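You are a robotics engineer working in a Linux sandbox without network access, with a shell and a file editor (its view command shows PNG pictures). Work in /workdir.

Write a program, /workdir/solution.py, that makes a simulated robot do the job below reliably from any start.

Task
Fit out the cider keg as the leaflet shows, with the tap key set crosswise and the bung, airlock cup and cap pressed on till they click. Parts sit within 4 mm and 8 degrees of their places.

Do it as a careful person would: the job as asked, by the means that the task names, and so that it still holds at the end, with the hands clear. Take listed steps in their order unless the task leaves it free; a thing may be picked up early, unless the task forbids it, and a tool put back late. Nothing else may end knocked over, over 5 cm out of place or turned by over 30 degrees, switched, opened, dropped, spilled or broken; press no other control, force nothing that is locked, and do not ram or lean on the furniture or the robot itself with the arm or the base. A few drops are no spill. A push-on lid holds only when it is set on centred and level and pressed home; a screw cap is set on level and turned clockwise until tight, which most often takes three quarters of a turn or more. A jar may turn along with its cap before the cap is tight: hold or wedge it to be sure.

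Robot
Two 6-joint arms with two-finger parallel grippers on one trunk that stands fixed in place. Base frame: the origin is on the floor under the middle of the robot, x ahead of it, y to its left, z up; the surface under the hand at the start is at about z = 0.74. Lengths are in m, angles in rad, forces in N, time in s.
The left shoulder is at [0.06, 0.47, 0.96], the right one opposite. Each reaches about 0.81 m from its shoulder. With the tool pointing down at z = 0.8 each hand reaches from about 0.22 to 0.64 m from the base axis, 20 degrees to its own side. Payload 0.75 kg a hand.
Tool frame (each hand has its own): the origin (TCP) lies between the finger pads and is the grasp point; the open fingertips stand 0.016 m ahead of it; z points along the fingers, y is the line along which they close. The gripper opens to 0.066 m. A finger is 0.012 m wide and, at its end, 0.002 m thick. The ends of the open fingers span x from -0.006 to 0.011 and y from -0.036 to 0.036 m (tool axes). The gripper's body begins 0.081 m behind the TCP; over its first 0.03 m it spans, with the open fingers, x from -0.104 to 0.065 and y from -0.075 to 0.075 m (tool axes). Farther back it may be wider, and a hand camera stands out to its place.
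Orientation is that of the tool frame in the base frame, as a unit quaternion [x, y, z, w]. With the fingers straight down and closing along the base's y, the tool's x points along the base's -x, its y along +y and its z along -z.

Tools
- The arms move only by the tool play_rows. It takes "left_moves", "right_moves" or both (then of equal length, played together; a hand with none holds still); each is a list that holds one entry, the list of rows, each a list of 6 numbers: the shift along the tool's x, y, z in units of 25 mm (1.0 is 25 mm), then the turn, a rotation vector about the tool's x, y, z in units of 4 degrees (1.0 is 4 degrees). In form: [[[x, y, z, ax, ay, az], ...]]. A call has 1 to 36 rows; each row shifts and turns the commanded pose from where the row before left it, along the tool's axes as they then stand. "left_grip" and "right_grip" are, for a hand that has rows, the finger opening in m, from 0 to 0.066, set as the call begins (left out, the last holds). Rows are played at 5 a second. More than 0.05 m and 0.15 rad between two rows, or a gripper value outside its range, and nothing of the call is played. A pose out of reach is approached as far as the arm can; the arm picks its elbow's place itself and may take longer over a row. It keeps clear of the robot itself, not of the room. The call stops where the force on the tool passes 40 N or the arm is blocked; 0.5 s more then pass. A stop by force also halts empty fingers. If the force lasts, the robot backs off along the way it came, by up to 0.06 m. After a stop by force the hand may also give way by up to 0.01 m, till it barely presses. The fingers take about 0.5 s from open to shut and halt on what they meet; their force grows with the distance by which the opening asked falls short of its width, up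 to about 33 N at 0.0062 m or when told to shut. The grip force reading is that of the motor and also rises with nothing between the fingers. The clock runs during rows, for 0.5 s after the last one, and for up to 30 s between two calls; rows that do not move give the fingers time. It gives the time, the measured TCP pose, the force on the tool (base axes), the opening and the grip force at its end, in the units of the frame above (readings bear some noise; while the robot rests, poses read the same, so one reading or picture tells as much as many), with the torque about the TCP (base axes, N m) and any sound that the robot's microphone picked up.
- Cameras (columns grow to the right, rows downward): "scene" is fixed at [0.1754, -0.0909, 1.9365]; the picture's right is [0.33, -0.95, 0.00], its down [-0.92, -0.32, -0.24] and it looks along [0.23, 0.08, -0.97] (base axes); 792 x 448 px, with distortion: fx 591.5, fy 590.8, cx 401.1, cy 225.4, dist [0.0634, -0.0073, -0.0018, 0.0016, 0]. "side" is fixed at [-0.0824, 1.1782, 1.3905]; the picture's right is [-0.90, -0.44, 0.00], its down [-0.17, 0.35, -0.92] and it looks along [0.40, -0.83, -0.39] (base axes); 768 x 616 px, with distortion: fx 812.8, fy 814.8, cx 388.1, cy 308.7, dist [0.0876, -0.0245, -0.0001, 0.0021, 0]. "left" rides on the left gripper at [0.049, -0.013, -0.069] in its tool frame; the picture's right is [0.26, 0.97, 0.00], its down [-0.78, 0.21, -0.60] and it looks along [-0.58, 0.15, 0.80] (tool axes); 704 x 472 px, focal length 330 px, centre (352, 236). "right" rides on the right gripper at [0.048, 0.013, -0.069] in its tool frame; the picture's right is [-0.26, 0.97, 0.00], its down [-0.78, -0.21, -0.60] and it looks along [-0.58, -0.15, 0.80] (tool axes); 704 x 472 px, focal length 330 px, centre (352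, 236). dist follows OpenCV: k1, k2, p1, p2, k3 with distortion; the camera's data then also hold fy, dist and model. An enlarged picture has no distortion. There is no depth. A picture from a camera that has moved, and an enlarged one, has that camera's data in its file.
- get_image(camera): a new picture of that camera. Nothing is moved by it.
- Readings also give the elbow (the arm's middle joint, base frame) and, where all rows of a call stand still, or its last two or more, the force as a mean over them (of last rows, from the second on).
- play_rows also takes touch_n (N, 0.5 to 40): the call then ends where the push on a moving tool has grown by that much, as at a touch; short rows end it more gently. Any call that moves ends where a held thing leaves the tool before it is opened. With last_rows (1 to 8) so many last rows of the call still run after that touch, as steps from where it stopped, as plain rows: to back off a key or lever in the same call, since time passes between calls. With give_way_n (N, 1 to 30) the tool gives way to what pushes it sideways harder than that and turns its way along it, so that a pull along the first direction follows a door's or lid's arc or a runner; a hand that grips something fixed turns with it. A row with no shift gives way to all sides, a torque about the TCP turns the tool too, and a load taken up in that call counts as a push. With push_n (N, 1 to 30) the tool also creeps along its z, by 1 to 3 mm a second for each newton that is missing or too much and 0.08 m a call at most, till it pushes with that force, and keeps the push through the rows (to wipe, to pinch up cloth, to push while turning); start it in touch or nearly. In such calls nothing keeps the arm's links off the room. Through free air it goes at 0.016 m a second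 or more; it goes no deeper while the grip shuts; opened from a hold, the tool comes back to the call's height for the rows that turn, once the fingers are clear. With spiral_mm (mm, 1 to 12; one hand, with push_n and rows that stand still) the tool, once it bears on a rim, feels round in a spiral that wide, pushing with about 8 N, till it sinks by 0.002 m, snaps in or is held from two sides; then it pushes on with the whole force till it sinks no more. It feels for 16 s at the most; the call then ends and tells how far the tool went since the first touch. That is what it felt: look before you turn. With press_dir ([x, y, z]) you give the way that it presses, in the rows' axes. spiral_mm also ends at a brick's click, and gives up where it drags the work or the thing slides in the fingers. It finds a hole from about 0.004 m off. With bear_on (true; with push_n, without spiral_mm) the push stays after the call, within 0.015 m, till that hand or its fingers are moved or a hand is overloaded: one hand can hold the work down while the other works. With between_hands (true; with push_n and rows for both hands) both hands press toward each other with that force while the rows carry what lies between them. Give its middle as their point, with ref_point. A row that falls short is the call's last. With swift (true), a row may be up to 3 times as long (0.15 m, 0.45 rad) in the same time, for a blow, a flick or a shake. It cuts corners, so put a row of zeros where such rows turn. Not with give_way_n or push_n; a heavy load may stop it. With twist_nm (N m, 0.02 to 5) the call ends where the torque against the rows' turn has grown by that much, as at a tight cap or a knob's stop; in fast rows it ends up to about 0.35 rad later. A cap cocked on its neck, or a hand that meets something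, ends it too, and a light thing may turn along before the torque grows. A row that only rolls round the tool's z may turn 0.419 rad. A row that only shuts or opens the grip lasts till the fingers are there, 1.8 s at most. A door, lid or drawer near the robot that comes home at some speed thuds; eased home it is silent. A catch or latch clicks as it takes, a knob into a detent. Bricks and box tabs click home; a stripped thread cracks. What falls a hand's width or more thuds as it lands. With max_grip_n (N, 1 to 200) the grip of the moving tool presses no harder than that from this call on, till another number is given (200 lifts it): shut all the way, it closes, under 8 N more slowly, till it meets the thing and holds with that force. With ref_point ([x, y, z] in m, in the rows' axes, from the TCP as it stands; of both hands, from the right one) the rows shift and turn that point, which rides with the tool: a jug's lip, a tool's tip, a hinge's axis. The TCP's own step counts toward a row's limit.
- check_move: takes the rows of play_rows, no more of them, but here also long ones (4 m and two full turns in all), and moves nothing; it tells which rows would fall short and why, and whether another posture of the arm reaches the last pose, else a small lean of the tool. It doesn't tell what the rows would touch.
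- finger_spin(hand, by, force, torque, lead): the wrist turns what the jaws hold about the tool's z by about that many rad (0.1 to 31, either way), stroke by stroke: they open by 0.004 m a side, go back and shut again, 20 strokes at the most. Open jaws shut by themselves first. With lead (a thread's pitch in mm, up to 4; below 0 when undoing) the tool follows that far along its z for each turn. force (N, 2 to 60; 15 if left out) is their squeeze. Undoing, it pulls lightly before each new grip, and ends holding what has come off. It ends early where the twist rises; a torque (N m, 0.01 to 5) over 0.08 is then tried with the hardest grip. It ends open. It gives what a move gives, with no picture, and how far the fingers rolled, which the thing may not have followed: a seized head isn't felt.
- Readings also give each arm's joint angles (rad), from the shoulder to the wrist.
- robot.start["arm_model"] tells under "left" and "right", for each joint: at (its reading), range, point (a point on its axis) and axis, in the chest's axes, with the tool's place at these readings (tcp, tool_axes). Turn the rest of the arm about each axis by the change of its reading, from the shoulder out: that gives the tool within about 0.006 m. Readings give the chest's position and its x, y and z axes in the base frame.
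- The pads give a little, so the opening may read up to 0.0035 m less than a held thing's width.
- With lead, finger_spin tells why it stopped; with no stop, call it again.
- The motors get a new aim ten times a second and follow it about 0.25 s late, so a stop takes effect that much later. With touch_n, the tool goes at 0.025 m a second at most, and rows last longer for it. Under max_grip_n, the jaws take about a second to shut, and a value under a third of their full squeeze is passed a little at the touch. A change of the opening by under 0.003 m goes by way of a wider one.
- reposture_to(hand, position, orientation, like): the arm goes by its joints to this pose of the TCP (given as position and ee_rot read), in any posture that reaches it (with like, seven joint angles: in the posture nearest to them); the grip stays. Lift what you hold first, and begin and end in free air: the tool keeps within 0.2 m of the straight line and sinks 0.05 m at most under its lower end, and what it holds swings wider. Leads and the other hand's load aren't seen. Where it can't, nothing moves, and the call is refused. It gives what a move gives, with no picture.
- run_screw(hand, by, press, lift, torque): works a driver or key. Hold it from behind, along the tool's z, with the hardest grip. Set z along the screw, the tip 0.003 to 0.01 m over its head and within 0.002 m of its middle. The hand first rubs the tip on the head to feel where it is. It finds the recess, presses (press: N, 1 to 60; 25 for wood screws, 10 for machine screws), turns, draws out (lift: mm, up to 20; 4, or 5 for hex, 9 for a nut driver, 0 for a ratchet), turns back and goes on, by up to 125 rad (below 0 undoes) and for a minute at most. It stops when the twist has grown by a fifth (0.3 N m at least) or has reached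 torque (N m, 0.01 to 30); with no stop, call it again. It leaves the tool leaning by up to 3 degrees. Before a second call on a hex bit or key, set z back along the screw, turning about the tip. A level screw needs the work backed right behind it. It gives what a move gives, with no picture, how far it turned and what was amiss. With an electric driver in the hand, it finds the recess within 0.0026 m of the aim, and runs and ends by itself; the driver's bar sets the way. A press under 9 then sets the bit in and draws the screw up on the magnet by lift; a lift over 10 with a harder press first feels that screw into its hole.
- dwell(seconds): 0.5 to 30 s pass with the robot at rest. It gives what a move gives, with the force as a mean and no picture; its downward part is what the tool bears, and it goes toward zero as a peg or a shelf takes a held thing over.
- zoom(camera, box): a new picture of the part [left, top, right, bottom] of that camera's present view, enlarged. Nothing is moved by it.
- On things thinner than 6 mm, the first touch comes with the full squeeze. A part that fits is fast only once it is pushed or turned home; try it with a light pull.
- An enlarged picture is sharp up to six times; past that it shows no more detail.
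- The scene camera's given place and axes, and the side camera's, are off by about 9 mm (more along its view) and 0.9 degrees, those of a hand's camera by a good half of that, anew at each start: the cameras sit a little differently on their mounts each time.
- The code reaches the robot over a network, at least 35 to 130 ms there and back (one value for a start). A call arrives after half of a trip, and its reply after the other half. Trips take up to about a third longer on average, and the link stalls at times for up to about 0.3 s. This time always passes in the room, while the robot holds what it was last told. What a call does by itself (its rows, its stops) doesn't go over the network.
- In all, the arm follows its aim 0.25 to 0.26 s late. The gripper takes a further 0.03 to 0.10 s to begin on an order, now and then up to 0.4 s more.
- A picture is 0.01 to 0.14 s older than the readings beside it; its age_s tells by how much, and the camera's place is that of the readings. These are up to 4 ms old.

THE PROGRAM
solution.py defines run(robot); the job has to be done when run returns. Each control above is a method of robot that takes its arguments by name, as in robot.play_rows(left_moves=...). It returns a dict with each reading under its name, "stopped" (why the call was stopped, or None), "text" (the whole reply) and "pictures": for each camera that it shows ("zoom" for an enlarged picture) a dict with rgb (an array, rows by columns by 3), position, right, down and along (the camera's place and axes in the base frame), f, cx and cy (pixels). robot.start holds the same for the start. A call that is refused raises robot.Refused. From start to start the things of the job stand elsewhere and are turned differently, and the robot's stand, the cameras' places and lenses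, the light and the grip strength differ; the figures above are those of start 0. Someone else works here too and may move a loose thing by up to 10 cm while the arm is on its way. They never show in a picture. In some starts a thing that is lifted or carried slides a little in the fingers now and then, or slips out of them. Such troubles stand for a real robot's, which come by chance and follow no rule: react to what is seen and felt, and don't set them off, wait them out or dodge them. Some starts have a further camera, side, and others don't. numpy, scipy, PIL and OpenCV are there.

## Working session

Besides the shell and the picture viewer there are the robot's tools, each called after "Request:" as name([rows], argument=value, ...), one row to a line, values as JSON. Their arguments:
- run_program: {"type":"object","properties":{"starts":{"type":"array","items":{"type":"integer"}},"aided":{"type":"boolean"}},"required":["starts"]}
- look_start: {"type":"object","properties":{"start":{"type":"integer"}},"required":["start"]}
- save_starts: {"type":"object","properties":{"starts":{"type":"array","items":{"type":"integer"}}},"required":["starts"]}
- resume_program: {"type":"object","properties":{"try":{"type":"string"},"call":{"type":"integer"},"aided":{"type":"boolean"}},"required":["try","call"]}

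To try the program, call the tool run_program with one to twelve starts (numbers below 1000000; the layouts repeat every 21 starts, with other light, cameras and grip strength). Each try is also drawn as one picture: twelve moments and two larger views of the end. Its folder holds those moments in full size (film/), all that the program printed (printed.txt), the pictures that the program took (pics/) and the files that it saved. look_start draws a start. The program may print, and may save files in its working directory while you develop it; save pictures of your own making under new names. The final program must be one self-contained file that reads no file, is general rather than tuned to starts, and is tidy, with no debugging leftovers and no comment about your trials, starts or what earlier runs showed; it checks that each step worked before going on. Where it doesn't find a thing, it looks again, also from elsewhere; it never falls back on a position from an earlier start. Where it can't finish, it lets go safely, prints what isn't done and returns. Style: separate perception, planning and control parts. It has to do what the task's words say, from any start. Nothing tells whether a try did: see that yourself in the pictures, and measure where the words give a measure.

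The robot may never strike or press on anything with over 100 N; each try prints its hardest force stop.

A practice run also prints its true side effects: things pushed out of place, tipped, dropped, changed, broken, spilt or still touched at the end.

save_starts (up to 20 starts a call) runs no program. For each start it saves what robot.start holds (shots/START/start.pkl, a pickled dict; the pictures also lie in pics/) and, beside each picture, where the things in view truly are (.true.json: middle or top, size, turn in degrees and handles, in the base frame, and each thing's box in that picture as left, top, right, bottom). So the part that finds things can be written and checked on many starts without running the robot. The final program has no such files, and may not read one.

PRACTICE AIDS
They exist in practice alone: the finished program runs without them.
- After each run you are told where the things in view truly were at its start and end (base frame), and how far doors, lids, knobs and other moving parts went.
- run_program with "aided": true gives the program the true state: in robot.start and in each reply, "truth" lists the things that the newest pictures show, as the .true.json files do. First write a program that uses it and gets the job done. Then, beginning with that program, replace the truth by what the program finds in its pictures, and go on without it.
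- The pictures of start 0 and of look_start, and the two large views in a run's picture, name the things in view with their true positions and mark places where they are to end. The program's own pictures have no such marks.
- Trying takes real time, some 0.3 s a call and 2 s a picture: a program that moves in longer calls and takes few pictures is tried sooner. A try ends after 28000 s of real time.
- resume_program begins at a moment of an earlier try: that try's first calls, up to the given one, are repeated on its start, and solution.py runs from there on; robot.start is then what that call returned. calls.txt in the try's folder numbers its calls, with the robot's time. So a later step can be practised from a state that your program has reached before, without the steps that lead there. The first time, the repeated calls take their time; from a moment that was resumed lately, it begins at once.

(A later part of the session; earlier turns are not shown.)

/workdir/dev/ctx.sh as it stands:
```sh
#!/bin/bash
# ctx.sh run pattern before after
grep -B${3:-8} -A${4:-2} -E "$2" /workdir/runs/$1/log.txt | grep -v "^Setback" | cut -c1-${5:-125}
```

View /workdir/runs/052_start190/film.png

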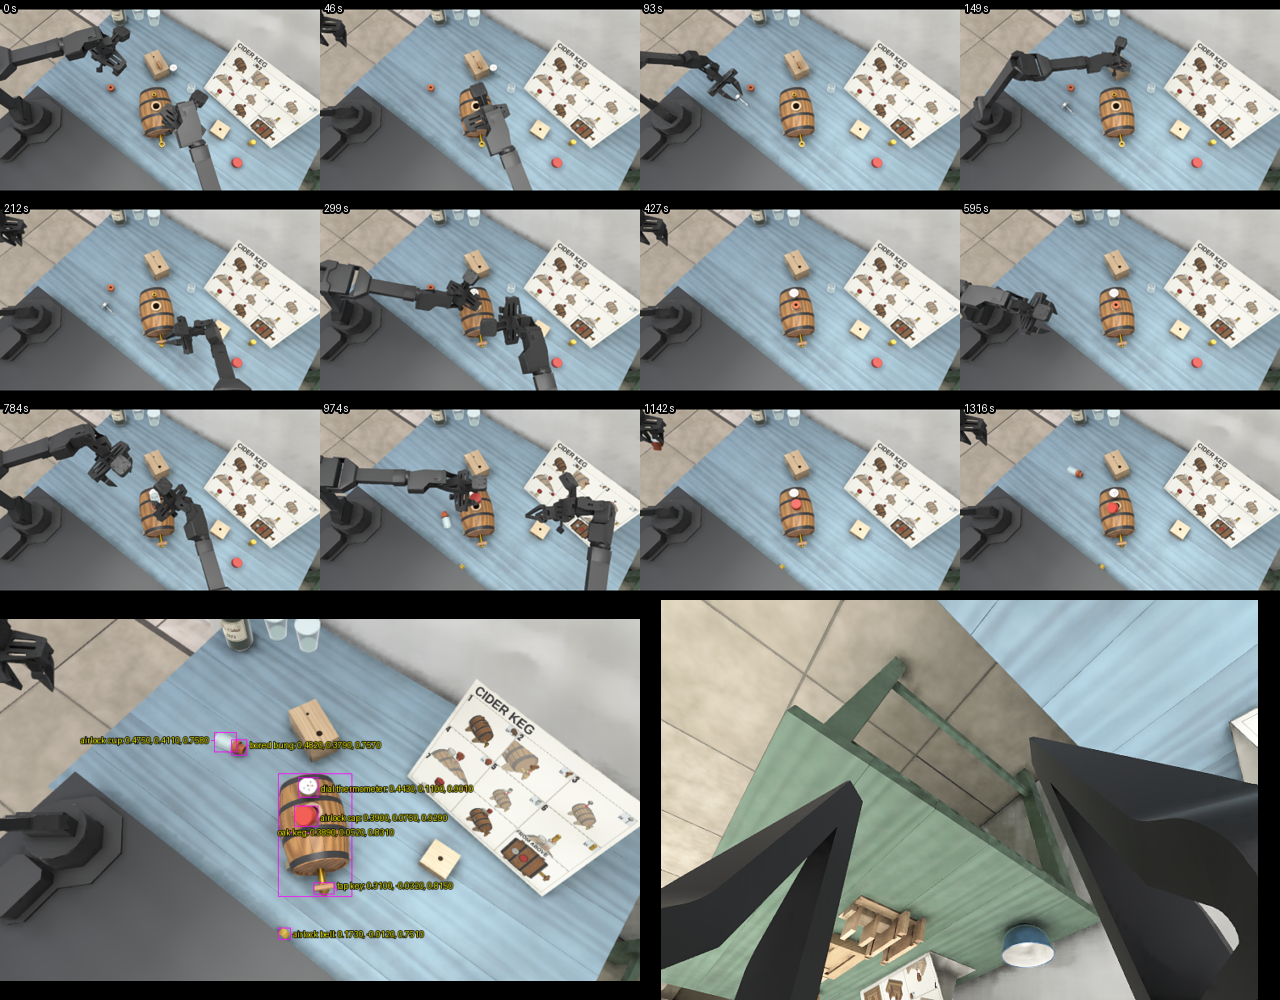

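```bash
cd /workdir && wc -l src/*.py solution.py && dev/ctx.sh 052_start190 "cap doesn't sit right" 60 70 170 | head -200
```

```text
   245 src/a_math.py
   180 src/b_shapes.py
   263 src/c_vision.py
   107 src/d_belief.py
   391 src/e_sight.py
   490 src/f_plan.py
   178 src/g_control.py
   567 src/h_job.py
  2538 solution.py
  4959 total
   #606 see s/key 0.81 n56 d[0.0 -0.0 -0.1][-0.0 -0.0 -0.0] sd[0.6 0.5 0.6]
   #607 see s/cap 0.91 n150 d[0.0 -0.0 -0.0][-0.0 -0.0 -0.0] sd[0.5 0.4 0.8]
   #608 see s/bell 0.79 n123 d[-0.2 -1.3 -0.2][-0.2 0.4 0.1] sd[0.6 0.6 0.8]
   #609 see s/thermometer 0.78 n85 d[0.2 -0.0 -0.0][-0.0 0.0 -0.0] sd[0.5 0.5 0.6]
#609 t=873 FIT cap
#609 t=873 PICK cap
#609 t=873 GRASP cap R x0 z17 w42 p40 o64 c0.8
   #610 grip r 64 -> 64.0 F0
   #611 move r 394mm short[0.4 2.2 1.6][0.4 -0.3 0.2] F[-10.0 0.3 1.9]
   #612 see r/cap 0.80 n138 d[0.4 2.1 2.6][0.3 -0.0 0.6] sd[1.0 0.8 1.0]
   #613 move r 54mm short[-0.7 0.9 -0.3][-0.1 0.3 0.1] F[2.3 -1.2 2.8]
   #614 see r/cap 0.85 n137 d[-0.1 0.6 0.4][0.0 0.1 0.0] sd[0.6 0.6 0.6]
   #615 move r 35mm short[-0.8 -0.8 -1.0][-0.1 0.3 0.1] F[1.8 -0.5 3.3]
   #616 see r/cap 0.88 n135 d[-0.2 0.1 0.4][0.0 0.1 0.0] sd[0.5 0.5 0.5]
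   #617 move r 20mm short[0.9 -0.6 0.4][0.0 -0.1 -0.1] F[-0.4 -0.4 2.8]
   #618 move r 1mm short[1.0 0.1 1.6][-0.0 -0.2 -0.0] F[-4.5 -0.8 2.3]
   #619 move r 2mm short[0.6 0.2 1.0][0.0 -0.2 0.0] F[3.7 -0.4 -5.4]
   #620 grip r 0 -> 40.5 F33
   #621 move r 45mm short[0.0 0.1 1.2][0.0 -0.2 -0.0] F[8.3 0.4 -5.7]
   #622 see r/cap 0.90 n110 d[0.5 -0.5 -0.1][0.3 0.6 -0.0] sd[0.7 1.2 1.0]
#622 t=893 INSERT cap o64 c0.1
   #623 move r 501mm short[1.1 0.4 -2.0][-0.3 0.1 -0.1] F[-6.0 -11.9 -3.9]
   #624 see r/keg 0.00 n0 d[0.0 0.0 0.0][0.0 0.0 0.0] sd[1.1 1.0 0.9]
   #624 see r/cup 0.00 n0 d[0.0 0.0 0.0][0.0 0.0 0.0] sd[0.9 0.9 0.9]
   #624 see r/cap 0.88 n112 d[0.1 -0.1 -0.3][-0.4 0.4 -0.0] sd[1.2 1.8 2.0]
   #625 see s/keg 0.88 n39 d[-0.3 0.0 0.0][-0.0 -0.0 0.1] sd[0.7 0.7 0.5]
   #625 see s/cup 0.00 n0 d[0.0 0.0 0.0][0.0 0.0 0.0] sd[0.6 0.6 0.6]
   #625 see s/cap 0.00 n0 d[0.0 0.0 0.0][0.0 0.0 0.0] sd[0.8 0.7 0.9]
      cap in seat: [-0.4 0.0 90.4] tilt [0.2 -0.0] sd [0.8 0.7 0.8]
   #626 move r 27mm short[-0.3 -0.1 -1.3][0.3 -0.1 -0.0] F[9.4 17.6 4.5]
   #627 see r/keg 0.63 n20 d[0.3 -0.4 -0.0][0.0 -0.0 -0.1] sd[1.0 1.0 0.9]
   #627 see r/cup 0.48 n15 d[0.4 0.1 -0.0][-0.0 0.0 0.0] sd[0.7 0.6 0.7]
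   #627 see r/cap 0.87 n113 d[0.1 0.1 -0.1][-0.1 0.2 -0.0] sd[1.2 1.9 2.0]
      cap in seat: [0.4 -0.1 64.1] tilt [0.4 0.0] sd [0.5 0.5 0.5]
   #628 move r 36mm short[-1.3 0.3 0.0][0.2 -0.2 0.2] F[9.9 15.6 2.6]
   #629 see r/keg 0.68 n48 d[0.3 -0.4 -0.4][-0.0 0.1 -0.1] sd[0.6 0.6 0.6]
   #629 see r/cup 0.64 n64 d[0.1 -0.2 -0.4][0.0 0.0 0.0] sd[0.6 0.6 0.6]
   #629 see r/cap 0.86 n112 d[-0.2 -0.2 0.1][0.0 -0.0 0.0] sd[1.3 1.9 2.0]
      cap in seat: [-0.1 -1.1 28.8] tilt [0.2 0.1] sd [0.4 0.4 0.4]
   #630 move r 6mm short[-0.0 0.2 1.7][-0.0 -0.3 0.0] F[9.5 15.3 3.0]
#630 t=904 WATCH left cap
      watch False dist 567 el 15 az 110
#630 t=904 ENTER right cap
   #631 move r 9mm short[-0.6 0.3 1.7][-0.2 -0.1 0.2] F[8.4 13.6 3.9]
   #632 move r 2mm short[0.8 -0.9 0.8][-0.1 0.3 -0.2] F[-1.2 -2.3 -4.0]
   #633 move r 1mm short[-0.9 0.5 -1.5][-0.1 0.1 0.1] F[-2.6 -4.7 -3.1]
   #634 move r 2mm short[1.3 -0.5 -1.2][-0.1 -0.1 0.1] F[-0.1 -1.0 1.8]
   #635 move r 2mm short[0.1 0.5 1.1][0.4 -0.1 0.1] F[-6.8 -10.4 -3.2]
   #636 move r 5mm short[-0.4 -0.4 -0.5][0.1 0.1 0.0] F[2.4 4.2 3.5]
   #637 grip r 64 -> 64.5 F0
   #638 move r 55mm short[-0.6 -0.2 0.1][-0.1 0.1 0.0] F[8.2 12.5 2.5]
   #639 see r/keg 0.82 n57 d[-0.0 -0.0 0.0][0.0 0.0 -0.1] sd[0.6 0.6 0.5]
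   #639 see r/cup 0.70 n31 d[-0.0 0.0 0.4][0.0 -0.0 0.0] sd[0.5 0.5 0.5]
   #639 see r/cap 0.31 n137 d[-0.6 0.6 2.6][-0.3 -1.4 -0.1] sd[0.6 0.6 3.0]
   #640 see s/keg 0.84 n33 d[-0.2 0.2 0.1][-0.0 -0.1 0.1] sd[0.5 0.5 0.5]
   #640 see s/cup 0.00 n0 d[0.0 0.0 0.0][0.0 0.0 0.0] sd[0.5 0.5 0.5]
   #640 see s/cap 0.00 n0 d[0.0 0.0 0.0][0.0 0.0 0.0] sd[0.7 0.7 3.0]
   #641 see r/cap 0.32 n137 d[-0.8 0.7 1.9][-0.4 -1.2 -0.1] sd[0.6 0.6 3.0]
   #641 see r/cap 0.77 n144 d[1.1 1.7 3.2][5.3 -11.6 0.0] sd[1.6 1.6 5.0]
      cap in seat: [1.9 -0.0 3.1] tilt [-10.6 6.7] sd [0.6 0.6 0.6]
#641 SETBACK the cap doesn't sit right
#641 t=915 GET_CLEAR
   #642 grip l 9 -> 7.9 F0
   #643 grip r 66 -> 64.5 F0
#643 t=918 SURVEY
   #644 move r 676mm short[-2.2 0.8 0.1][-0.1 0.3 -0.4] F[6.4 -3.9 3.3]
   #646 see s/keg 0.91 n181 d[0.1 -0.1 0.1][0.0 -0.0 0.0] sd[0.5 0.5 0.5]
   #647 see s/leaflet 0.92 n68 d[0.0 0.0 0.1][-0.0 -0.1 0.0] sd[0.5 0.4 0.5]
   #648 see s/tall block 0.87 n132 d[0.1 -0.1 -0.2][0.0 -0.0 0.0] sd[0.4 0.4 0.5]
   #649 see s/low block 0.85 n140 d[0.0 -0.0 -0.2][-0.0 -0.0 -0.0] sd[0.4 0.4 0.5]
   #650 see s/key 0.81 n56 d[-0.0 0.0 -0.1][-0.0 -0.0 -0.0] sd[0.5 0.5 0.6]
   #651 see s/cap 0.95 n129 d[-0.2 -1.0 0.0][-0.0 0.3 -0.6] sd[0.7 0.7 0.7]
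   #652 see s/bell 0.17 n7 d[-0.2 -0.6 -0.2][-0.0 0.0 0.1] sd[0.6 0.6 0.8]
   #653 see s/thermometer 0.81 n62 d[0.1 -0.0 -0.0][-0.0 0.0 -0.0] sd[0.5 0.5 0.6]
#653 t=924 SEARCH_BY_HAND
#653 t=924 FIT cap
#653 t=924 INSPECT cap
#653 t=924 WATCH left cap
      watch False dist 573 el 17 az 110
#653 t=924 WATCH right cap
   #654 move r 584mm short[-2.0 2.2 2.0][0.5 -0.2 0.2] F[-5.2 -9.1 -3.6]
      watch True dist 248 el 25 az -120
   #655 see r/keg 0.83 n114 d[0.7 -0.6 -0.2][0.0 0.0 -0.0] sd[0.9 0.9 0.9]
   #656 see r/cap 0.73 n139 d[1.9 2.5 3.1][5.1 -11.3 0.0] sd[1.9 1.9 4.0]
   #656 see r/cap 0.73 n139 d[1.9 2.6 -0.1][5.1 -11.4 0.1] sd[1.9 1.9 4.0]
   #656 see r/cap 0.78 n140 d[1.2 1.8 -0.2][0.0 -0.1 0.1] sd[1.9 1.9 4.0]
   #656 see r/cap 0.78 n140 d[1.2 1.8 -0.2][0.0 -0.1 0.1] sd[1.9 1.9 4.0]
   #657 move r 583mm short[-0.8 -0.7 4.0][-0.4 0.2 -0.1] F[7.1 -4.5 3.9]
#657 t=938 PICK cap
#657 t=938 GRASP cap L x0 z17 w42 p30 o64 c0.2
   #658 grip l 64 -> 63.6 F0
   #659 move l 518mm short[0.9 0.1 -1.9][0.0 -0.1 0.0] F[-5.1 7.3 -2.7]
   #660 see l/cap 0.81 n153 d[-1.2 -3.3 1.8][-0.5 0.1 -0.5] sd[0.9 1.0 1.0]
   #661 move l 55mm short[0.7 0.9 -0.0][-0.3 -0.0 0.1] F[0.8 -0.5 3.4]
   #662 see l/cap 0.85 n144 d[-0.3 -0.6 0.1][-0.0 0.0 -0.2] sd[0.6 0.6 0.6]
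   #663 move l 34mm short[0.2 0.6 -0.2][0.1 0.2 -0.1] F[0.1 -0.2 3.9]
   #664 see l/cap 0.86 n141 d[-0.1 -0.3 0.2][-0.0 -0.0 0.0] sd[0.5 0.5 0.5]
   #665 move l 19mm short[1.2 1.6 1.5][-0.3 -0.3 0.2] F[-7.3 7.6 -1.1]
   #666 move l 2mm short[-0.6 0.1 1.0][0.2 0.0 -0.1] F[7.6 -10.0 1.7]
   #667 grip l 0 -> 41.6 F33
   #668 TEXT heard: pop, thud, thud
   #668 move l 53mm short[-0.6 -1.5 0.9][0.1 -0.0 -0.4] F[0.3 0.2 -6.9]
   #669 see l/cap 0.84 n131 d[-1.0 -0.0 -1.6][-1.9 3.9 -0.0] sd[0.8 1.2 1.0]
#669 t=955 INSERT cap o64 c0.1
   #670 move l 63mm short[0.9 0.2 -0.1][-0.1 -0.1 0.5] F[-9.3 9.7 -7.1]
   #671 see l/keg 0.00 n0 d[0.0 0.0 0.0][0.0 0.0 0.0] sd[0.9 1.0 0.6]
   #671 see l/cup 0.00 n0 d[0.0 0.0 0.0][0.0 0.0 0.0] sd[0.8 0.9 0.7]
   #671 see l/cap 0.88 n131 d[-0.0 0.0 -0.1][-0.1 0.1 0.0] sd[1.4 1.8 2.0]
   #672 see s/keg 0.87 n181 d[0.1 -0.0 0.1][0.0 0.0 0.0] sd[0.7 0.7 0.5]
   #672 see s/cup 0.27 n100 d[-0.0 0.1 -0.0][-0.0 -0.0 -0.1] sd[0.6 0.6 0.5]
   #672 see s/cap 0.88 n41 d[-0.5 -0.1 -0.2][0.1 0.0 -0.0] sd[0.6 0.6 0.7]
      cap in seat: [0.4 -0.8 118.6] tilt [0.0 -0.2] sd [0.6 0.5 0.5]
   #673 move l 56mm short[0.2 -0.4 -0.9][0.1 0.2 0.1] F[10.4 -10.6 3.9]
   #674 see l/keg 0.00 n0 d[0.0 0.0 0.0][0.0 0.0 0.0] sd[0.8 0.8 0.6]
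   #674 see l/cup 0.03 n12 d[-0.2 -0.2 0.0][0.0 -0.0 -0.0] sd[0.7 0.7 0.7]
   #674 see l/cap 0.86 n131 d[0.0 -0.0 0.0][-0.1 -0.0 -0.0] sd[1.4 1.8 2.0]
   #675 see s/keg 0.89 n161 d[0.1 -0.1 0.1][0.0 0.0 -0.0] sd[0.6 0.6 0.5]
   #675 see s/cup 0.30 n51 d[0.3 0.2 0.1][-0.0 0.0 0.0] sd[0.6 0.6 0.5]
   #675 see s/cap 0.79 n38 d[-0.1 0.1 -0.1][0.2 0.1 0.0] sd[0.6 0.6 0.7]
      cap in seat: [1.2 -1.2 64.0] tilt [-0.0 0.1] sd [0.5 0.5 0.5]
   #676 move l 36mm short[-0.3 0.5 -2.1][0.4 0.1 -0.1] F[1.6 -0.9 4.0]
   #677 see l/keg 0.67 n20 d[0.1 1.1 -0.6][-0.0 0.0 -0.0] sd[0.7 0.8 0.6]
   #677 see l/cup 0.20 n48 d[0.2 0.2 0.2][0.0 0.0 0.0] sd[0.6 0.6 0.6]
   #677 see l/cap 0.86 n131 d[0.1 -0.1 0.0][-0.2 -0.1 -0.0] sd[1.4 1.8 2.0]
   #678 see s/keg 0.88 n148 d[0.0 -0.2 0.1][0.0 -0.0 0.0] sd[0.5 0.5 0.5]
   #678 see s/cup 0.14 n11 d[-0.6 -0.4 -0.2][0.0 -0.0 -0.1] sd[0.5 0.5 0.5]
   #678 see s/cap 0.87 n36 d[-0.2 0.2 -0.0][0.0 0.0 0.0] sd[0.5 0.5 0.6]
      cap in seat: [-0.5 -2.0 30.3] tilt [0.3 0.5] sd [0.4 0.4 0.4]
   #679 move l 8mm short[0.4 1.0 -1.4][0.1 0.1 0.0] F[1.9 -1.1 4.5]
   #680 move l 2mm short[0.2 0.1 1.4][-0.1 -0.0 0.1] F[2.6 -2.5 3.3]
#680 t=965 WATCH right cap
```

```bash
cd /workdir && cat src/h_job.py
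```

```text
# ======================================================================================
# The job
# ======================================================================================

SURVEY = ["keg", "leaflet", "tall block", "low block", "key", "bung", "cap", "bell", "thermometer", "cup"]
ATTEMPTS, ENTRY = 8, 8 * MM

# The forces (N) tried in turn with a part in the fingers, and with the fingertips on it.
PRESSES, TAPS = (6, 10, 14, 18, 22, 26), (4, 8, 12, 16, 20)

# How far a thing may be from where it is believed: after the fingers shut on it, after it
# was carried or pressed, after it was let go in its seat, and after it stood unwatched.
GRASPED = spread((1.0 * MM, 0.3 * MM, 1.0 * MM), (1.5 * DEG, 2.5 * DEG, 1.5 * DEG))
CARRIED = spread((2.0 * MM, 0.2 * MM, 2.0 * MM), (0.7 * DEG, 3 * DEG, 0.7 * DEG))
SEATED = spread((0.4 * MM, 0.4 * MM, 3 * MM), (1 * DEG, 1 * DEG, 3 * DEG))
LATCHED = spread((0.3 * MM, 0.3 * MM, 0.7 * MM), (0.5 * DEG, 0.5 * DEG, 3 * DEG))
TURNED = spread((1 * MM, 1 * MM, 0), (0, 0, 4 * DEG))
UNWATCHED = spread((0.5 * MM, 0.5 * MM, 0), (0, 0, 0.1 * DEG))


class Job:
    """Does the steps of the job. Each one that doesn't work out raises a Setback.

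    held: the choice of hand and grip for the part in a hand. shoved: how far the robot has moved the keg.
    taken, clicked, doubted: the parts that were handled, those heard to latch, and the things to look for anew.
    """

    def __init__(self, robot):
        self.belief = Belief({side: Kinematics(side, robot.start) for side in SIDES})
        self.control = Control(robot, self.belief)
        self.sight = Sight(robot, self.belief)
        self.planner = Planner(self.belief)
        self.refusal = robot.Refused
        self.held, self.shoved, self.taken, self.clicked, self.doubted = None, np.eye(4), set(), set(), set()

    # ----- getting about -----

    def travel(self, side, goal, wanted=35 * MM):
        path = None if goal is None else self.planner.path(side, goal, self.belief.opening[side], wanted)
        if path is None:
            raise Setback(f"there is no free way for the {side} arm")
        self.control.follow(side, path, FAST)

    def park(self, side):
        tool = pose((0.25, 0.62 * SIDES[side], 1.08), leaning(0.6 * SIDES[side], 0))
        if np.linalg.norm(self.belief[side][:3, 3] - tool[:3, 3]) > 0.05:
            self.travel(side, self.belief.arms[side].joints(tool))

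    def park_both(self):
        for side in SIDES:
            self.park(side)

    def set_fingers(self, side, opening):
        """Opens or shuts an empty hand, elsewhere if there is no room for that here."""
        if self.planner.elbow_room(side, opening) < 8 * MM:
            self.park(side)
        self.control.grip(side, opening)

    def approach(self, side, tool_at, look, last):
        """Brings the tool in along tool_at(distance), looking again at each stage."""
        distances = np.array([15, 35, 55, 80, 110]) * MM
        self.travel(side, self.planner.farthest_clear(side, [tool_at(distance) for distance in distances]))
        for distance in (55 * MM, 20 * MM):
            if np.linalg.norm(self.belief[side][:3, 3] - tool_at(0)[:3, 3]) > distance + 10 * MM:
                look()
                self.control.line(side, tool_at(distance))
        look()
        self.control.settle(side, tool_at(last), 1.0 * MM)

    # ----- finding things -----

    def watch(self, side, name, later=()):
        """Brings an empty hand to where its camera sees a part well. False if there is no such place."""
        for posture in self.planner.watching(side, name, later):
            path = self.planner.path(side, posture, self.belief.opening[side], 50 * MM)
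            if path is not None:
                self.control.follow(side, path, FAST)
                return True
        return False

    def inspect(self, name):
        """Looks for a part in its seat, with a hand's camera if one gets there. False if it isn't there."""
        seat = SEATS[name]
        if seat.base not in self.belief:
            return False
        frames = [shifted(seat.frame, share * seat.depth * UP) @ turn
                  for share in (0, 0.4) for turn in (KEY_TURNS if name == "key" else KEY_TURNS[:1])]
        frames += [self.belief.value[name]] if self.on_seat(name) else []
        self.belief.put(name, seat.frame, ASKEW, seat.base)
        camera = next((side for side in SIDES if self.planner.load(side) is None and self.watch(side, name)), "scene")
        self.sight.measure(self.sight.view(camera), "keg")
        found = self.sight.search_on(camera, name, seat.base, frames, ASKEW + TURNED)
        self.park_both()
        return found

    def search(self, view, name):
        """Looks for a thing on the table, and for the key also in and on its block. False if it isn't there."""
        self.belief.drop(name)
        if name == "key":
            heights, doubt = ((0, 8, 16), IN_HOLE + ASKEW) if name in self.taken else ((0,), IN_HOLE)
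            holes = np.vstack([shifted(KEY_HOLES, height * MM * UP) for height in heights])
            if self.sight.search_on(view.camera, name, "tall block", holes, doubt):
                return True
        return self.sight.search(view, name)

    def find(self, view, name):
        """Looks for a thing anew; for a part that has been handled, also in its seat."""
        if not self.on_seat(name):
            if not self.search(view, name) and name in self.taken:
                self.inspect(name)
        elif not self.inspect(name):
            self.clicked.discard(name)
            self.search(view, name)

    def accounted_for(self, name):
        """Whether a thing is known to be in a hand, latched, or shut in under the cap."""
        latched = (name in self.clicked or name == "bell" and "cap" in self.clicked) and not self.any_loose()
        return latched or name in self.belief and self.belief.parent[name] in SIDES

    def missing(self):
        return [name for name in SURVEY if name not in self.belief.value]

    def survey(self):
        """Parks the arms and makes sure of everything with the scene camera."""
        self.park_both()
        view = self.sight.view("scene")
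        for name in SURVEY:
            if name in self.doubted or name in self.missing():
                self.find(view, name)
            elif name in self.belief and not self.accounted_for(name) and self.sight.check("scene", name) is False:
                self.find(view, name)
        self.doubted.clear()

    def search_by_hand(self):
        """Looks for what is missing with the hands' cameras, first where the scene camera can't see."""
        points = np.mgrid[0.22:0.84:0.03, -0.6:0.61:0.03, 0:1].reshape(3, -1).T + (TABLE_Z + 20 * MM) * UP
        doubts = np.where(self.sight.in_view("scene", points, self.belief), 1.0, 10.0)
        for side in 3 * [side for side in SIDES if self.planner.load(side) is None]:
            if not self.missing():
                return
            odds = doubts * (points[:, 1] * SIDES[side] > -0.15)
            targets = self.planner.random.choice(points, 8, p=odds / odds.sum())
            postures = np.vstack([self.planner.viewpoints(side, point, (0.25, 0.4))[:60:10] for point in targets])
            if len(postures):
                seen = np.array([self.sight.in_view(side, points, self.belief.posed(side, joints))
                                 for joints in postures])
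                best = np.argmax(seen @ doubts)
                doubts[seen[best]] *= 0.1
                self.travel(side, postures[best], 50 * MM)
                view = self.sight.view(side)
                for name in self.missing():
                    self.search(view, name)
                self.park(side)

    def need(self, *names):
        for name in names:
            if name not in self.belief:
                raise Setback(f"the {name} is not to be seen")

    def lose(self, name, complaint="is not where it was"):
        """Raises a setback, and has the thing looked for anew."""
        if not self.accounted_for(name):
            self.doubted.add(name)
            self.sight.refuted[name].append(apply(self.belief[name], SHAPES[name].middle))
        raise Setback(f"the {name} {complaint}")

    def glance(self, side, name):
        """Measures a thing with a hand's camera on the way to it."""
        if self.sight.check(side, name) is False:
            self.belief.loosen(side, 0.04 * JOINT_ERRORS)
            if self.sight.check(side, name) is False:
                self.lose(name)

    def calibrate(self, side):
        """Learns the arm's errors from views of its own fingers and of the keg."""
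        self.need("keg")
        mounted = self.sight.measure_fingers(self.sight.view(side))
        postures = self.planner.viewpoints(side, apply(self.belief["keg"], (0, 0, 0.12)), (0.24, 0.4))
        if not len(postures):
            raise Setback(f"the {side} hand can't look at the keg")
        for count in range(5):
            self.travel(side, self.planner.least_known(side, postures, "keg") if count else postures[0], 50 * MM)
            view = self.sight.view(side)
            mounted = mounted or self.sight.measure_fingers(view)
            if not self.sight.measure(view, "keg"):
                raise Setback("the keg is not where it was")
        self.park(side)
        if not mounted:
            raise Setback(f"the {side} camera doesn't show its fingers")

    # ----- bringing things within reach -----

    def shove_keg(self, trouble):
        """Pushes the keg with the fingertips if that lessens trouble(planner, straying). False if it doesn't."""
        belief, home = self.belief, self.belief["keg"] @ inverse(self.shoved)
        choice = self.planner.shoving(lambda planner: trouble(planner, straying(inverse(home) @ planner.belief["keg"])))
        side = choice.side
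        if side is None:
            return False
        self.park(other(side))
        self.set_fingers(side, 0)
        self.approach(side, lambda back: backed(belief["keg"] @ choice.frame, back),
                      lambda: self.glance(side, "keg"), 0)
        belief.value["keg"] = belief["keg"] @ choice.move
        self.shoved = self.shoved @ choice.move
        self.doubted.add("keg")
        self.control.drag(side, belief["keg"] @ choice.frame)
        self.control.relax(side)
        self.control.line(side, backed(belief[side], STAND_OFF))
        self.survey()
        self.need("keg")
        self.shoved = inverse(home) @ belief["keg"]
        return True

    def turn_key(self):
        """Turns the key in its block if it can then be taken with a better grip."""
        choice, belief = self.planner.key_turning(), self.belief
        side = choice.side
        if side is None:
            return
        self.park(other(side))
        self.close_on("key", choice, lambda: self.glance(side, "key"))
        held = inverse(belief["key"]) @ belief[side]
        belief.loosen("key", TURNED)
        self.control.line(side, belief["key"] @ choice.move @ held, GENTLE, free=False)
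        self.control.relax(side)
        turn = heading_of(inverse(belief["key"]) @ belief[side] @ inverse(held))
        belief.value["key"] = belief.value["key"] @ pose(rotation=rot_about(2, turn))
        self.control.grip(side, choice.opening)
        self.control.line(side, backed(belief[side], STAND_OFF))
        self.glance(side, "key")

    def bring_in_reach(self, name):
        """Makes ready for a part: clears a propped thermometer away, shoves the keg, turns the key."""
        if self.planner.propped("thermometer") and self.planner.picking("thermometer").side:
            self.pick("thermometer")
            self.set_down()
        for _ in range(3):
            self.need(name)
            if self.planner.in_reach(name):
                break
            if not self.shove_keg(lambda planner, stray: planner.picking(name).cost + stray + 5 * (stray > 1)):
                break
        self.need(name)
        if self.belief.parent[name] == "tall block" and self.belief[name][2, 2] > 0.9:
            self.turn_key()

    def put_keg_back(self):
        for _ in range(3):
            if straying(self.shoved) <= 1 or not self.shove_keg(lambda planner, stray: 10 * stray):
                break

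    # ----- taking a part -----

    def close_on(self, name, choice, look):
        """Brings a hand to a part and shuts it; the gap that is left has to match the grip."""
        side = choice.side
        self.set_fingers(side, choice.opening)
        self.approach(side, lambda back: backed(self.belief[name] @ choice.frame, back), look, 0)
        if abs(self.control.grip(side, 0) - choice.grip.width + 1.5 * MM) > 4.5 * MM:
            raise Setback(f"the fingers missed the {name}")

    def grasp(self, name, choice):
        side, belief = choice.side, self.belief
        self.close_on(name, choice, lambda: self.glance(side, name))
        held = inverse(belief[side]) @ belief[name]
        belief.put(name, shifted(held, [0, -(held @ choice.frame)[1, 3], 0]), np.zeros((6, 6)), side)
        belief.loosen(name, GRASPED, PAD)
        self.held = choice
        self.taken.add(name)

    def pick(self, name):
        """Takes a part and lifts it clear."""
        choice = self.planner.picking(name)
        if choice.grip is None:
            self.lose(name, "can't be taken")
        side = choice.side
        self.park(other(side))
        rise = LIFT + (SEATS[name].depth if self.belief.parent[name] else 0)
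        self.grasp(name, choice)
        self.control.line(side, shifted(self.belief[side], rise * UP))
        self.sight.track(side, name)

    def pass_over(self, name):
        """Gives the part in a hand to the other hand."""
        giver, width = self.held.side, self.held.grip.width
        offer, choice = self.planner.meeting(name, giver, width)
        if choice is None:
            raise Setback(f"the {name} can't be handed over")
        self.travel(giver, self.belief.arms[giver].joints(offer))
        self.control.relax(giver)
        self.belief.loosen(name, CARRIED, PAD)
        self.grasp(name, choice)
        self.control.grip(giver, min(width + 2 * ROOMS[1], WIDEST))
        self.control.line(giver, backed(self.belief[giver], STAND_OFF))
        self.sight.track(choice.side, name)

    def set_down(self):
        """Puts the part in the hand on a free spot of the table."""
        side, name = self.held.side, self.planner.load(self.held.side)
        choice = self.planner.setting_down(side, name, self.held.grip.width)
        if choice.side is None:
            raise Setback(f"there is no room to put the {name} down")
        self.park(other(side))
        self.approach(side, lambda above: shifted(choice.frame, above * UP), lambda: self.sight.track(side, name), 0)
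        self.held = None
        self.belief.put(name, self.belief[name], ASKEW)
        self.doubted.add(name)
        self.control.grip(side, choice.opening)
        self.control.line(side, backed(self.belief[side], STAND_OFF))
        self.survey()

    # ----- fitting a part -----

    def look(self, side, name):
        """Measures the keg, the part's seat and the part."""
        if self.planner.load(side) == name:
            self.belief.loosen(name, CARRIED, PAD)
        unseen = self.sight.confirm(side, list(dict.fromkeys(("keg", SEATS[name].base, name))))
        if "keg" in unseen:
            self.lose("keg")
        if name in unseen and name not in self.clicked and not self.sight.track(side, name):
            self.lose(name)

    def offset(self, name):
        """A part's pose in the frame of its seat."""
        return inverse(self.belief[SEATS[name].base] @ SEATS[name].frame) @ self.belief[name]

    def on_seat(self, name):
        return name in SEATS and name in self.belief and self.belief.parent[name] == SEATS[name].base

    def seated(self, name):
        """Whether a part is in its seat, with at most the pressing left to do."""
        if not self.on_seat(name):
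            return False
        offset = self.offset(name)
        highest = SEATS[name].depth + 2 * MM if SEATS[name].clicks else 3 * MM
        turned = name == "key" and abs(np.sin(heading_of(offset))) > np.sin(5.5 * DEG)
        return (np.hypot(*offset[:2, 3]) < 3 * MM and offset[2, 3] < highest and not turned
                and angle_between(offset[:3, 2], UP) < 6 * DEG)

    def done(self, name):
        return name in self.clicked if SEATS[name].clicks else self.seated(name)

    def line_up(self, side, name, tool_at):
        """Brings a part just over its seat, with the other hand's camera watching."""
        last = tool_at(SEATS[name].fall - SEATS[name].depth)
        self.park(other(side))
        self.belief.loosen("keg", UNWATCHED)
        self.approach(side, tool_at, lambda: self.look(side, name), 15 * MM)
        for again in (False, True):
            if not again or self.sight.unsure(name, "keg"):
                if self.watch(other(side), name, (last, backed(last, STAND_OFF))):
                    self.look(side, name)

    def sunk(self, side, name, depth):
        """Whether the part in a hand is seen to be so far into its seat."""
        self.look(side, name)
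        return self.offset(name)[2, 3] < SEATS[name].depth - depth

    def enter(self, side, name, tool_at):
        """Lowers a part's end into the mouth of its seat, and tries again if it stops on the rim."""
        way = SEATS[name].depth - SEATS[name].fall
        for _ in range(3):
            self.control.settle(side, tool_at(4 * MM), 1 * MM)
            self.control.line(side, tool_at(-min(ENTRY, way)), GENTLE, free=False)
            if way < ENTRY or self.sunk(side, name, 2 * MM):
                return
            self.control.line(side, tool_at(14 * MM), free=False)
            self.look(side, name)
        raise Setback(f"the {name} doesn't go in")

    def insert(self, name, choice):
        """Sets the part in the hand into its seat, lets it go and looks at it there."""
        side, seat, belief, control = choice.side, SEATS[name], self.belief, self.control
        spin, way = choice.frame @ belief.value[name], seat.depth - seat.fall

        def tool_at(above):
            return shifted(belief[seat.base] @ seat.frame @ spin @ inverse(belief.value[name]),
                           (seat.depth + above) * UP)

        self.line_up(side, name, tool_at)
        snaps, thuds = control.snaps, control.thuds
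        self.enter(side, name, tool_at)
        with contextlib.suppress(Setback):
            if way > ENTRY and control.snaps == snaps:
                control.line(side, tool_at(-way), GENTLE, free=False)
            if not seat.fall and control.snaps == snaps:
                control.push(side, belief[name][:3, 3], PRESSES if seat.clicks else PRESSES[:1])
        if not seat.fall:
            control.relax(side)
        if way > ENTRY and control.snaps == snaps and not self.sunk(side, name, 0.3 * seat.depth):
            raise Setback(f"the {name} is stuck")
        if name == "bell" and self.offset(name)[2, 3] < 0.5 * seat.fall:
            control.line(side, tool_at(-way), GENTLE)  # any lower, the fingers would open inside the cup
        self.held, opening = None, self.planner.parting(side, name, self.held.grip)
        self.take_as_seated(name, SEATED)
        self.let_go(side, name, opening, snaps)
        if control.thuds > thuds:
            belief.drop(name)
            raise Setback(f"the {name} has fallen")
        self.look(side, name)

    def let_go(self, side, name, opening, snaps):
        self.control.grip(side, opening)
        self.note_click(name, snaps)
        self.control.line(side, backed(self.belief[side], STAND_OFF))

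    def take_as_seated(self, name, doubt):
        turn = pose(rotation=rot_about(2, heading_of(self.offset(name))))
        self.belief.put(name, SEATS[name].frame @ turn, doubt, SEATS[name].base)

    def note_click(self, name, snaps):
        """Credits the part with a catch that was heard since the count of snaps stood so."""
        heard = self.control.snaps > snaps or self.control.snaps - self.control.pops > len(self.clicked)
        if heard and SEATS[name].clicks and name not in self.clicked:
            self.clicked.add(name)
            self.take_as_seated(name, LATCHED)

    def tap(self, name):
        """Presses a part home with the fingertips."""
        choice, belief = self.planner.tapping(name), self.belief
        side, snaps = choice.side, self.control.snaps
        if side is None:
            raise Setback(f"no hand can press the {name}")
        self.park(other(side))
        self.set_fingers(side, 0)
        self.approach(side, lambda above: shifted(belief[name] @ choice.frame, above * UP),
                      lambda: self.look(side, name), 0)
        for force in TAPS:
            if self.control.snaps == snaps:
                self.control.settle(side, belief[name] @ choice.frame, 2 * MM)
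            if self.control.snaps == snaps:
                self.control.tap(side, belief[name][2, 3] + SHAPES[name].high[2] + 0.8 * MM, force)
        self.note_click(name, snaps)
        self.control.line(side, shifted(belief[side], 25 * MM * UP))

    def press(self, name):
        """Grips a part that is in its seat and presses it home."""
        choice = self.planner.holding(name)
        side, snaps = choice.side, self.control.snaps
        if side is None:
            raise Setback(f"no hand can press the {name}")
        self.park(other(side))
        self.close_on(name, choice, lambda: self.look(side, name))
        with contextlib.suppress(Setback):
            if self.control.snaps == snaps:
                self.control.push(side, self.belief[name][:3, 3], PRESSES[:3] if name in self.clicked else PRESSES)
        self.control.relax(side)
        self.let_go(side, name, choice.opening, snaps)

    def any_loose(self):
        return self.control.snaps - self.control.pops < len(self.clicked)

    def secure(self):
        """Presses home again what was heard to come loose; it is most often the lowest catch."""
        for name in ("bung", "cup", "bung", "cap", "bung"):
            if name in self.clicked and self.any_loose():
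                (self.press if SEATS[name].hold else self.tap)(name)
        if self.any_loose():
            raise Setback("a part has come loose")

    def fit(self, name):
        """Does what is left to do for a part: taking it, setting it in, pressing it home."""
        seat = SEATS[name]
        if self.held and self.planner.load(self.held.side) != name:
            self.set_down()
        self.need("keg", seat.base)
        if self.on_seat(name) and not self.seated(name):
            self.inspect(name)
        if not self.seated(name):
            if self.held is None:
                self.secure()
                self.bring_in_reach(name)
                self.pick(name)
            self.insert(name, self.ready_grip(name))
            if not self.seated(name):
                raise Setback(f"the {name} doesn't sit right")
        if not self.done(name):
            self.secure()
            (self.tap if seat.fall else self.press)(name)
            if not self.done(name):
                self.lose(name, "doesn't click")

    def ready_grip(self, name):
        """Passes the part between the hands till one of them can fit it."""
        for _ in range(4):
            side, grip = self.held.side, self.held.grip
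            choice = self.planner.fitting(side, name, inverse(self.belief.value[name]), grip.width)
            if grip.fits and np.isfinite(choice.cost):
                return choice
            self.pass_over(name)
        raise Setback(f"no hand can fit the {name}")

    # ----- the whole job -----

    def fit_all(self, names):
        """Fits those of the parts that aren't in place, and makes sure that all of them then are."""
        for name in names:
            if not self.done(name):
                self.fit(name)
        self.need("keg")
        self.put_keg_back()
        self.secure()
        self.survey()
        if self.any_loose() or not all(map(self.done, names)):
            raise Setback("a part is no longer in its place")

    def get_clear(self):
        """Draws both hands back from whatever they touch."""
        belief, control = self.belief, self.control
        if self.held and belief.opening[self.held.side] < self.held.grip.width - 4.5 * MM:
            belief.drop(self.planner.load(self.held.side))
            self.held = None
        for side in sorted(SIDES, key=lambda side: self.planner.load(side) is not None):
            if self.planner.load(side) is None:
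                control.grip(side, min(belief.opening[side] + 2 * ROOMS[1], WIDEST))
            for _ in range(3):
                if self.planner.elbow_room(side, belief.opening[side]) < 25 * MM:
                    with contextlib.suppress(Setback):
                        control.line(side, shifted(belief[side], 30 * MM * UP) if self.planner.load(side)
                                     else backed(belief[side], 30 * MM), free=False)

    def attempt(self, step, *arguments):
        """Does a step. After a setback it looks afresh; after every third, it also takes the part anew."""
        for setbacks in range(ATTEMPTS):
            try:
                if setbacks:
                    self.get_clear()
                    self.survey()
                    if self.held and setbacks % 3 == 0:
                        self.set_down()
                    self.search_by_hand()
                return step(*arguments)
            except (Setback, self.refusal) as setback:
                print("Setback:", setback)
        raise Setback("too many setbacks")

    def work(self):
        self.attempt(self.survey)
        for side in SIDES:
            self.attempt(self.calibrate, side)
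        self.attempt(self.search_by_hand)
        for count in range(1, len(PARTS) + 1):
            self.attempt(self.fit_all, PARTS[:count])

    def give_up(self, reason):
        """Sets down what is held, gets the hands clear and tells what isn't done."""
        for _ in range(3):
            with contextlib.suppress(Setback, self.refusal):
                self.get_clear()
                if self.held:
                    self.set_down()
                self.park_both()
                break
        undone = [f"the {name} is not fitted" for name in PARTS if not self.done(name)]
        print(f"Not finished ({reason}):", "; ".join(undone + ["a catch is loose"] * self.any_loose()))


def run(robot):
    job = Job(robot)
    try:
        job.work()
    except Exception as reason:
        job.give_up(reason)
```

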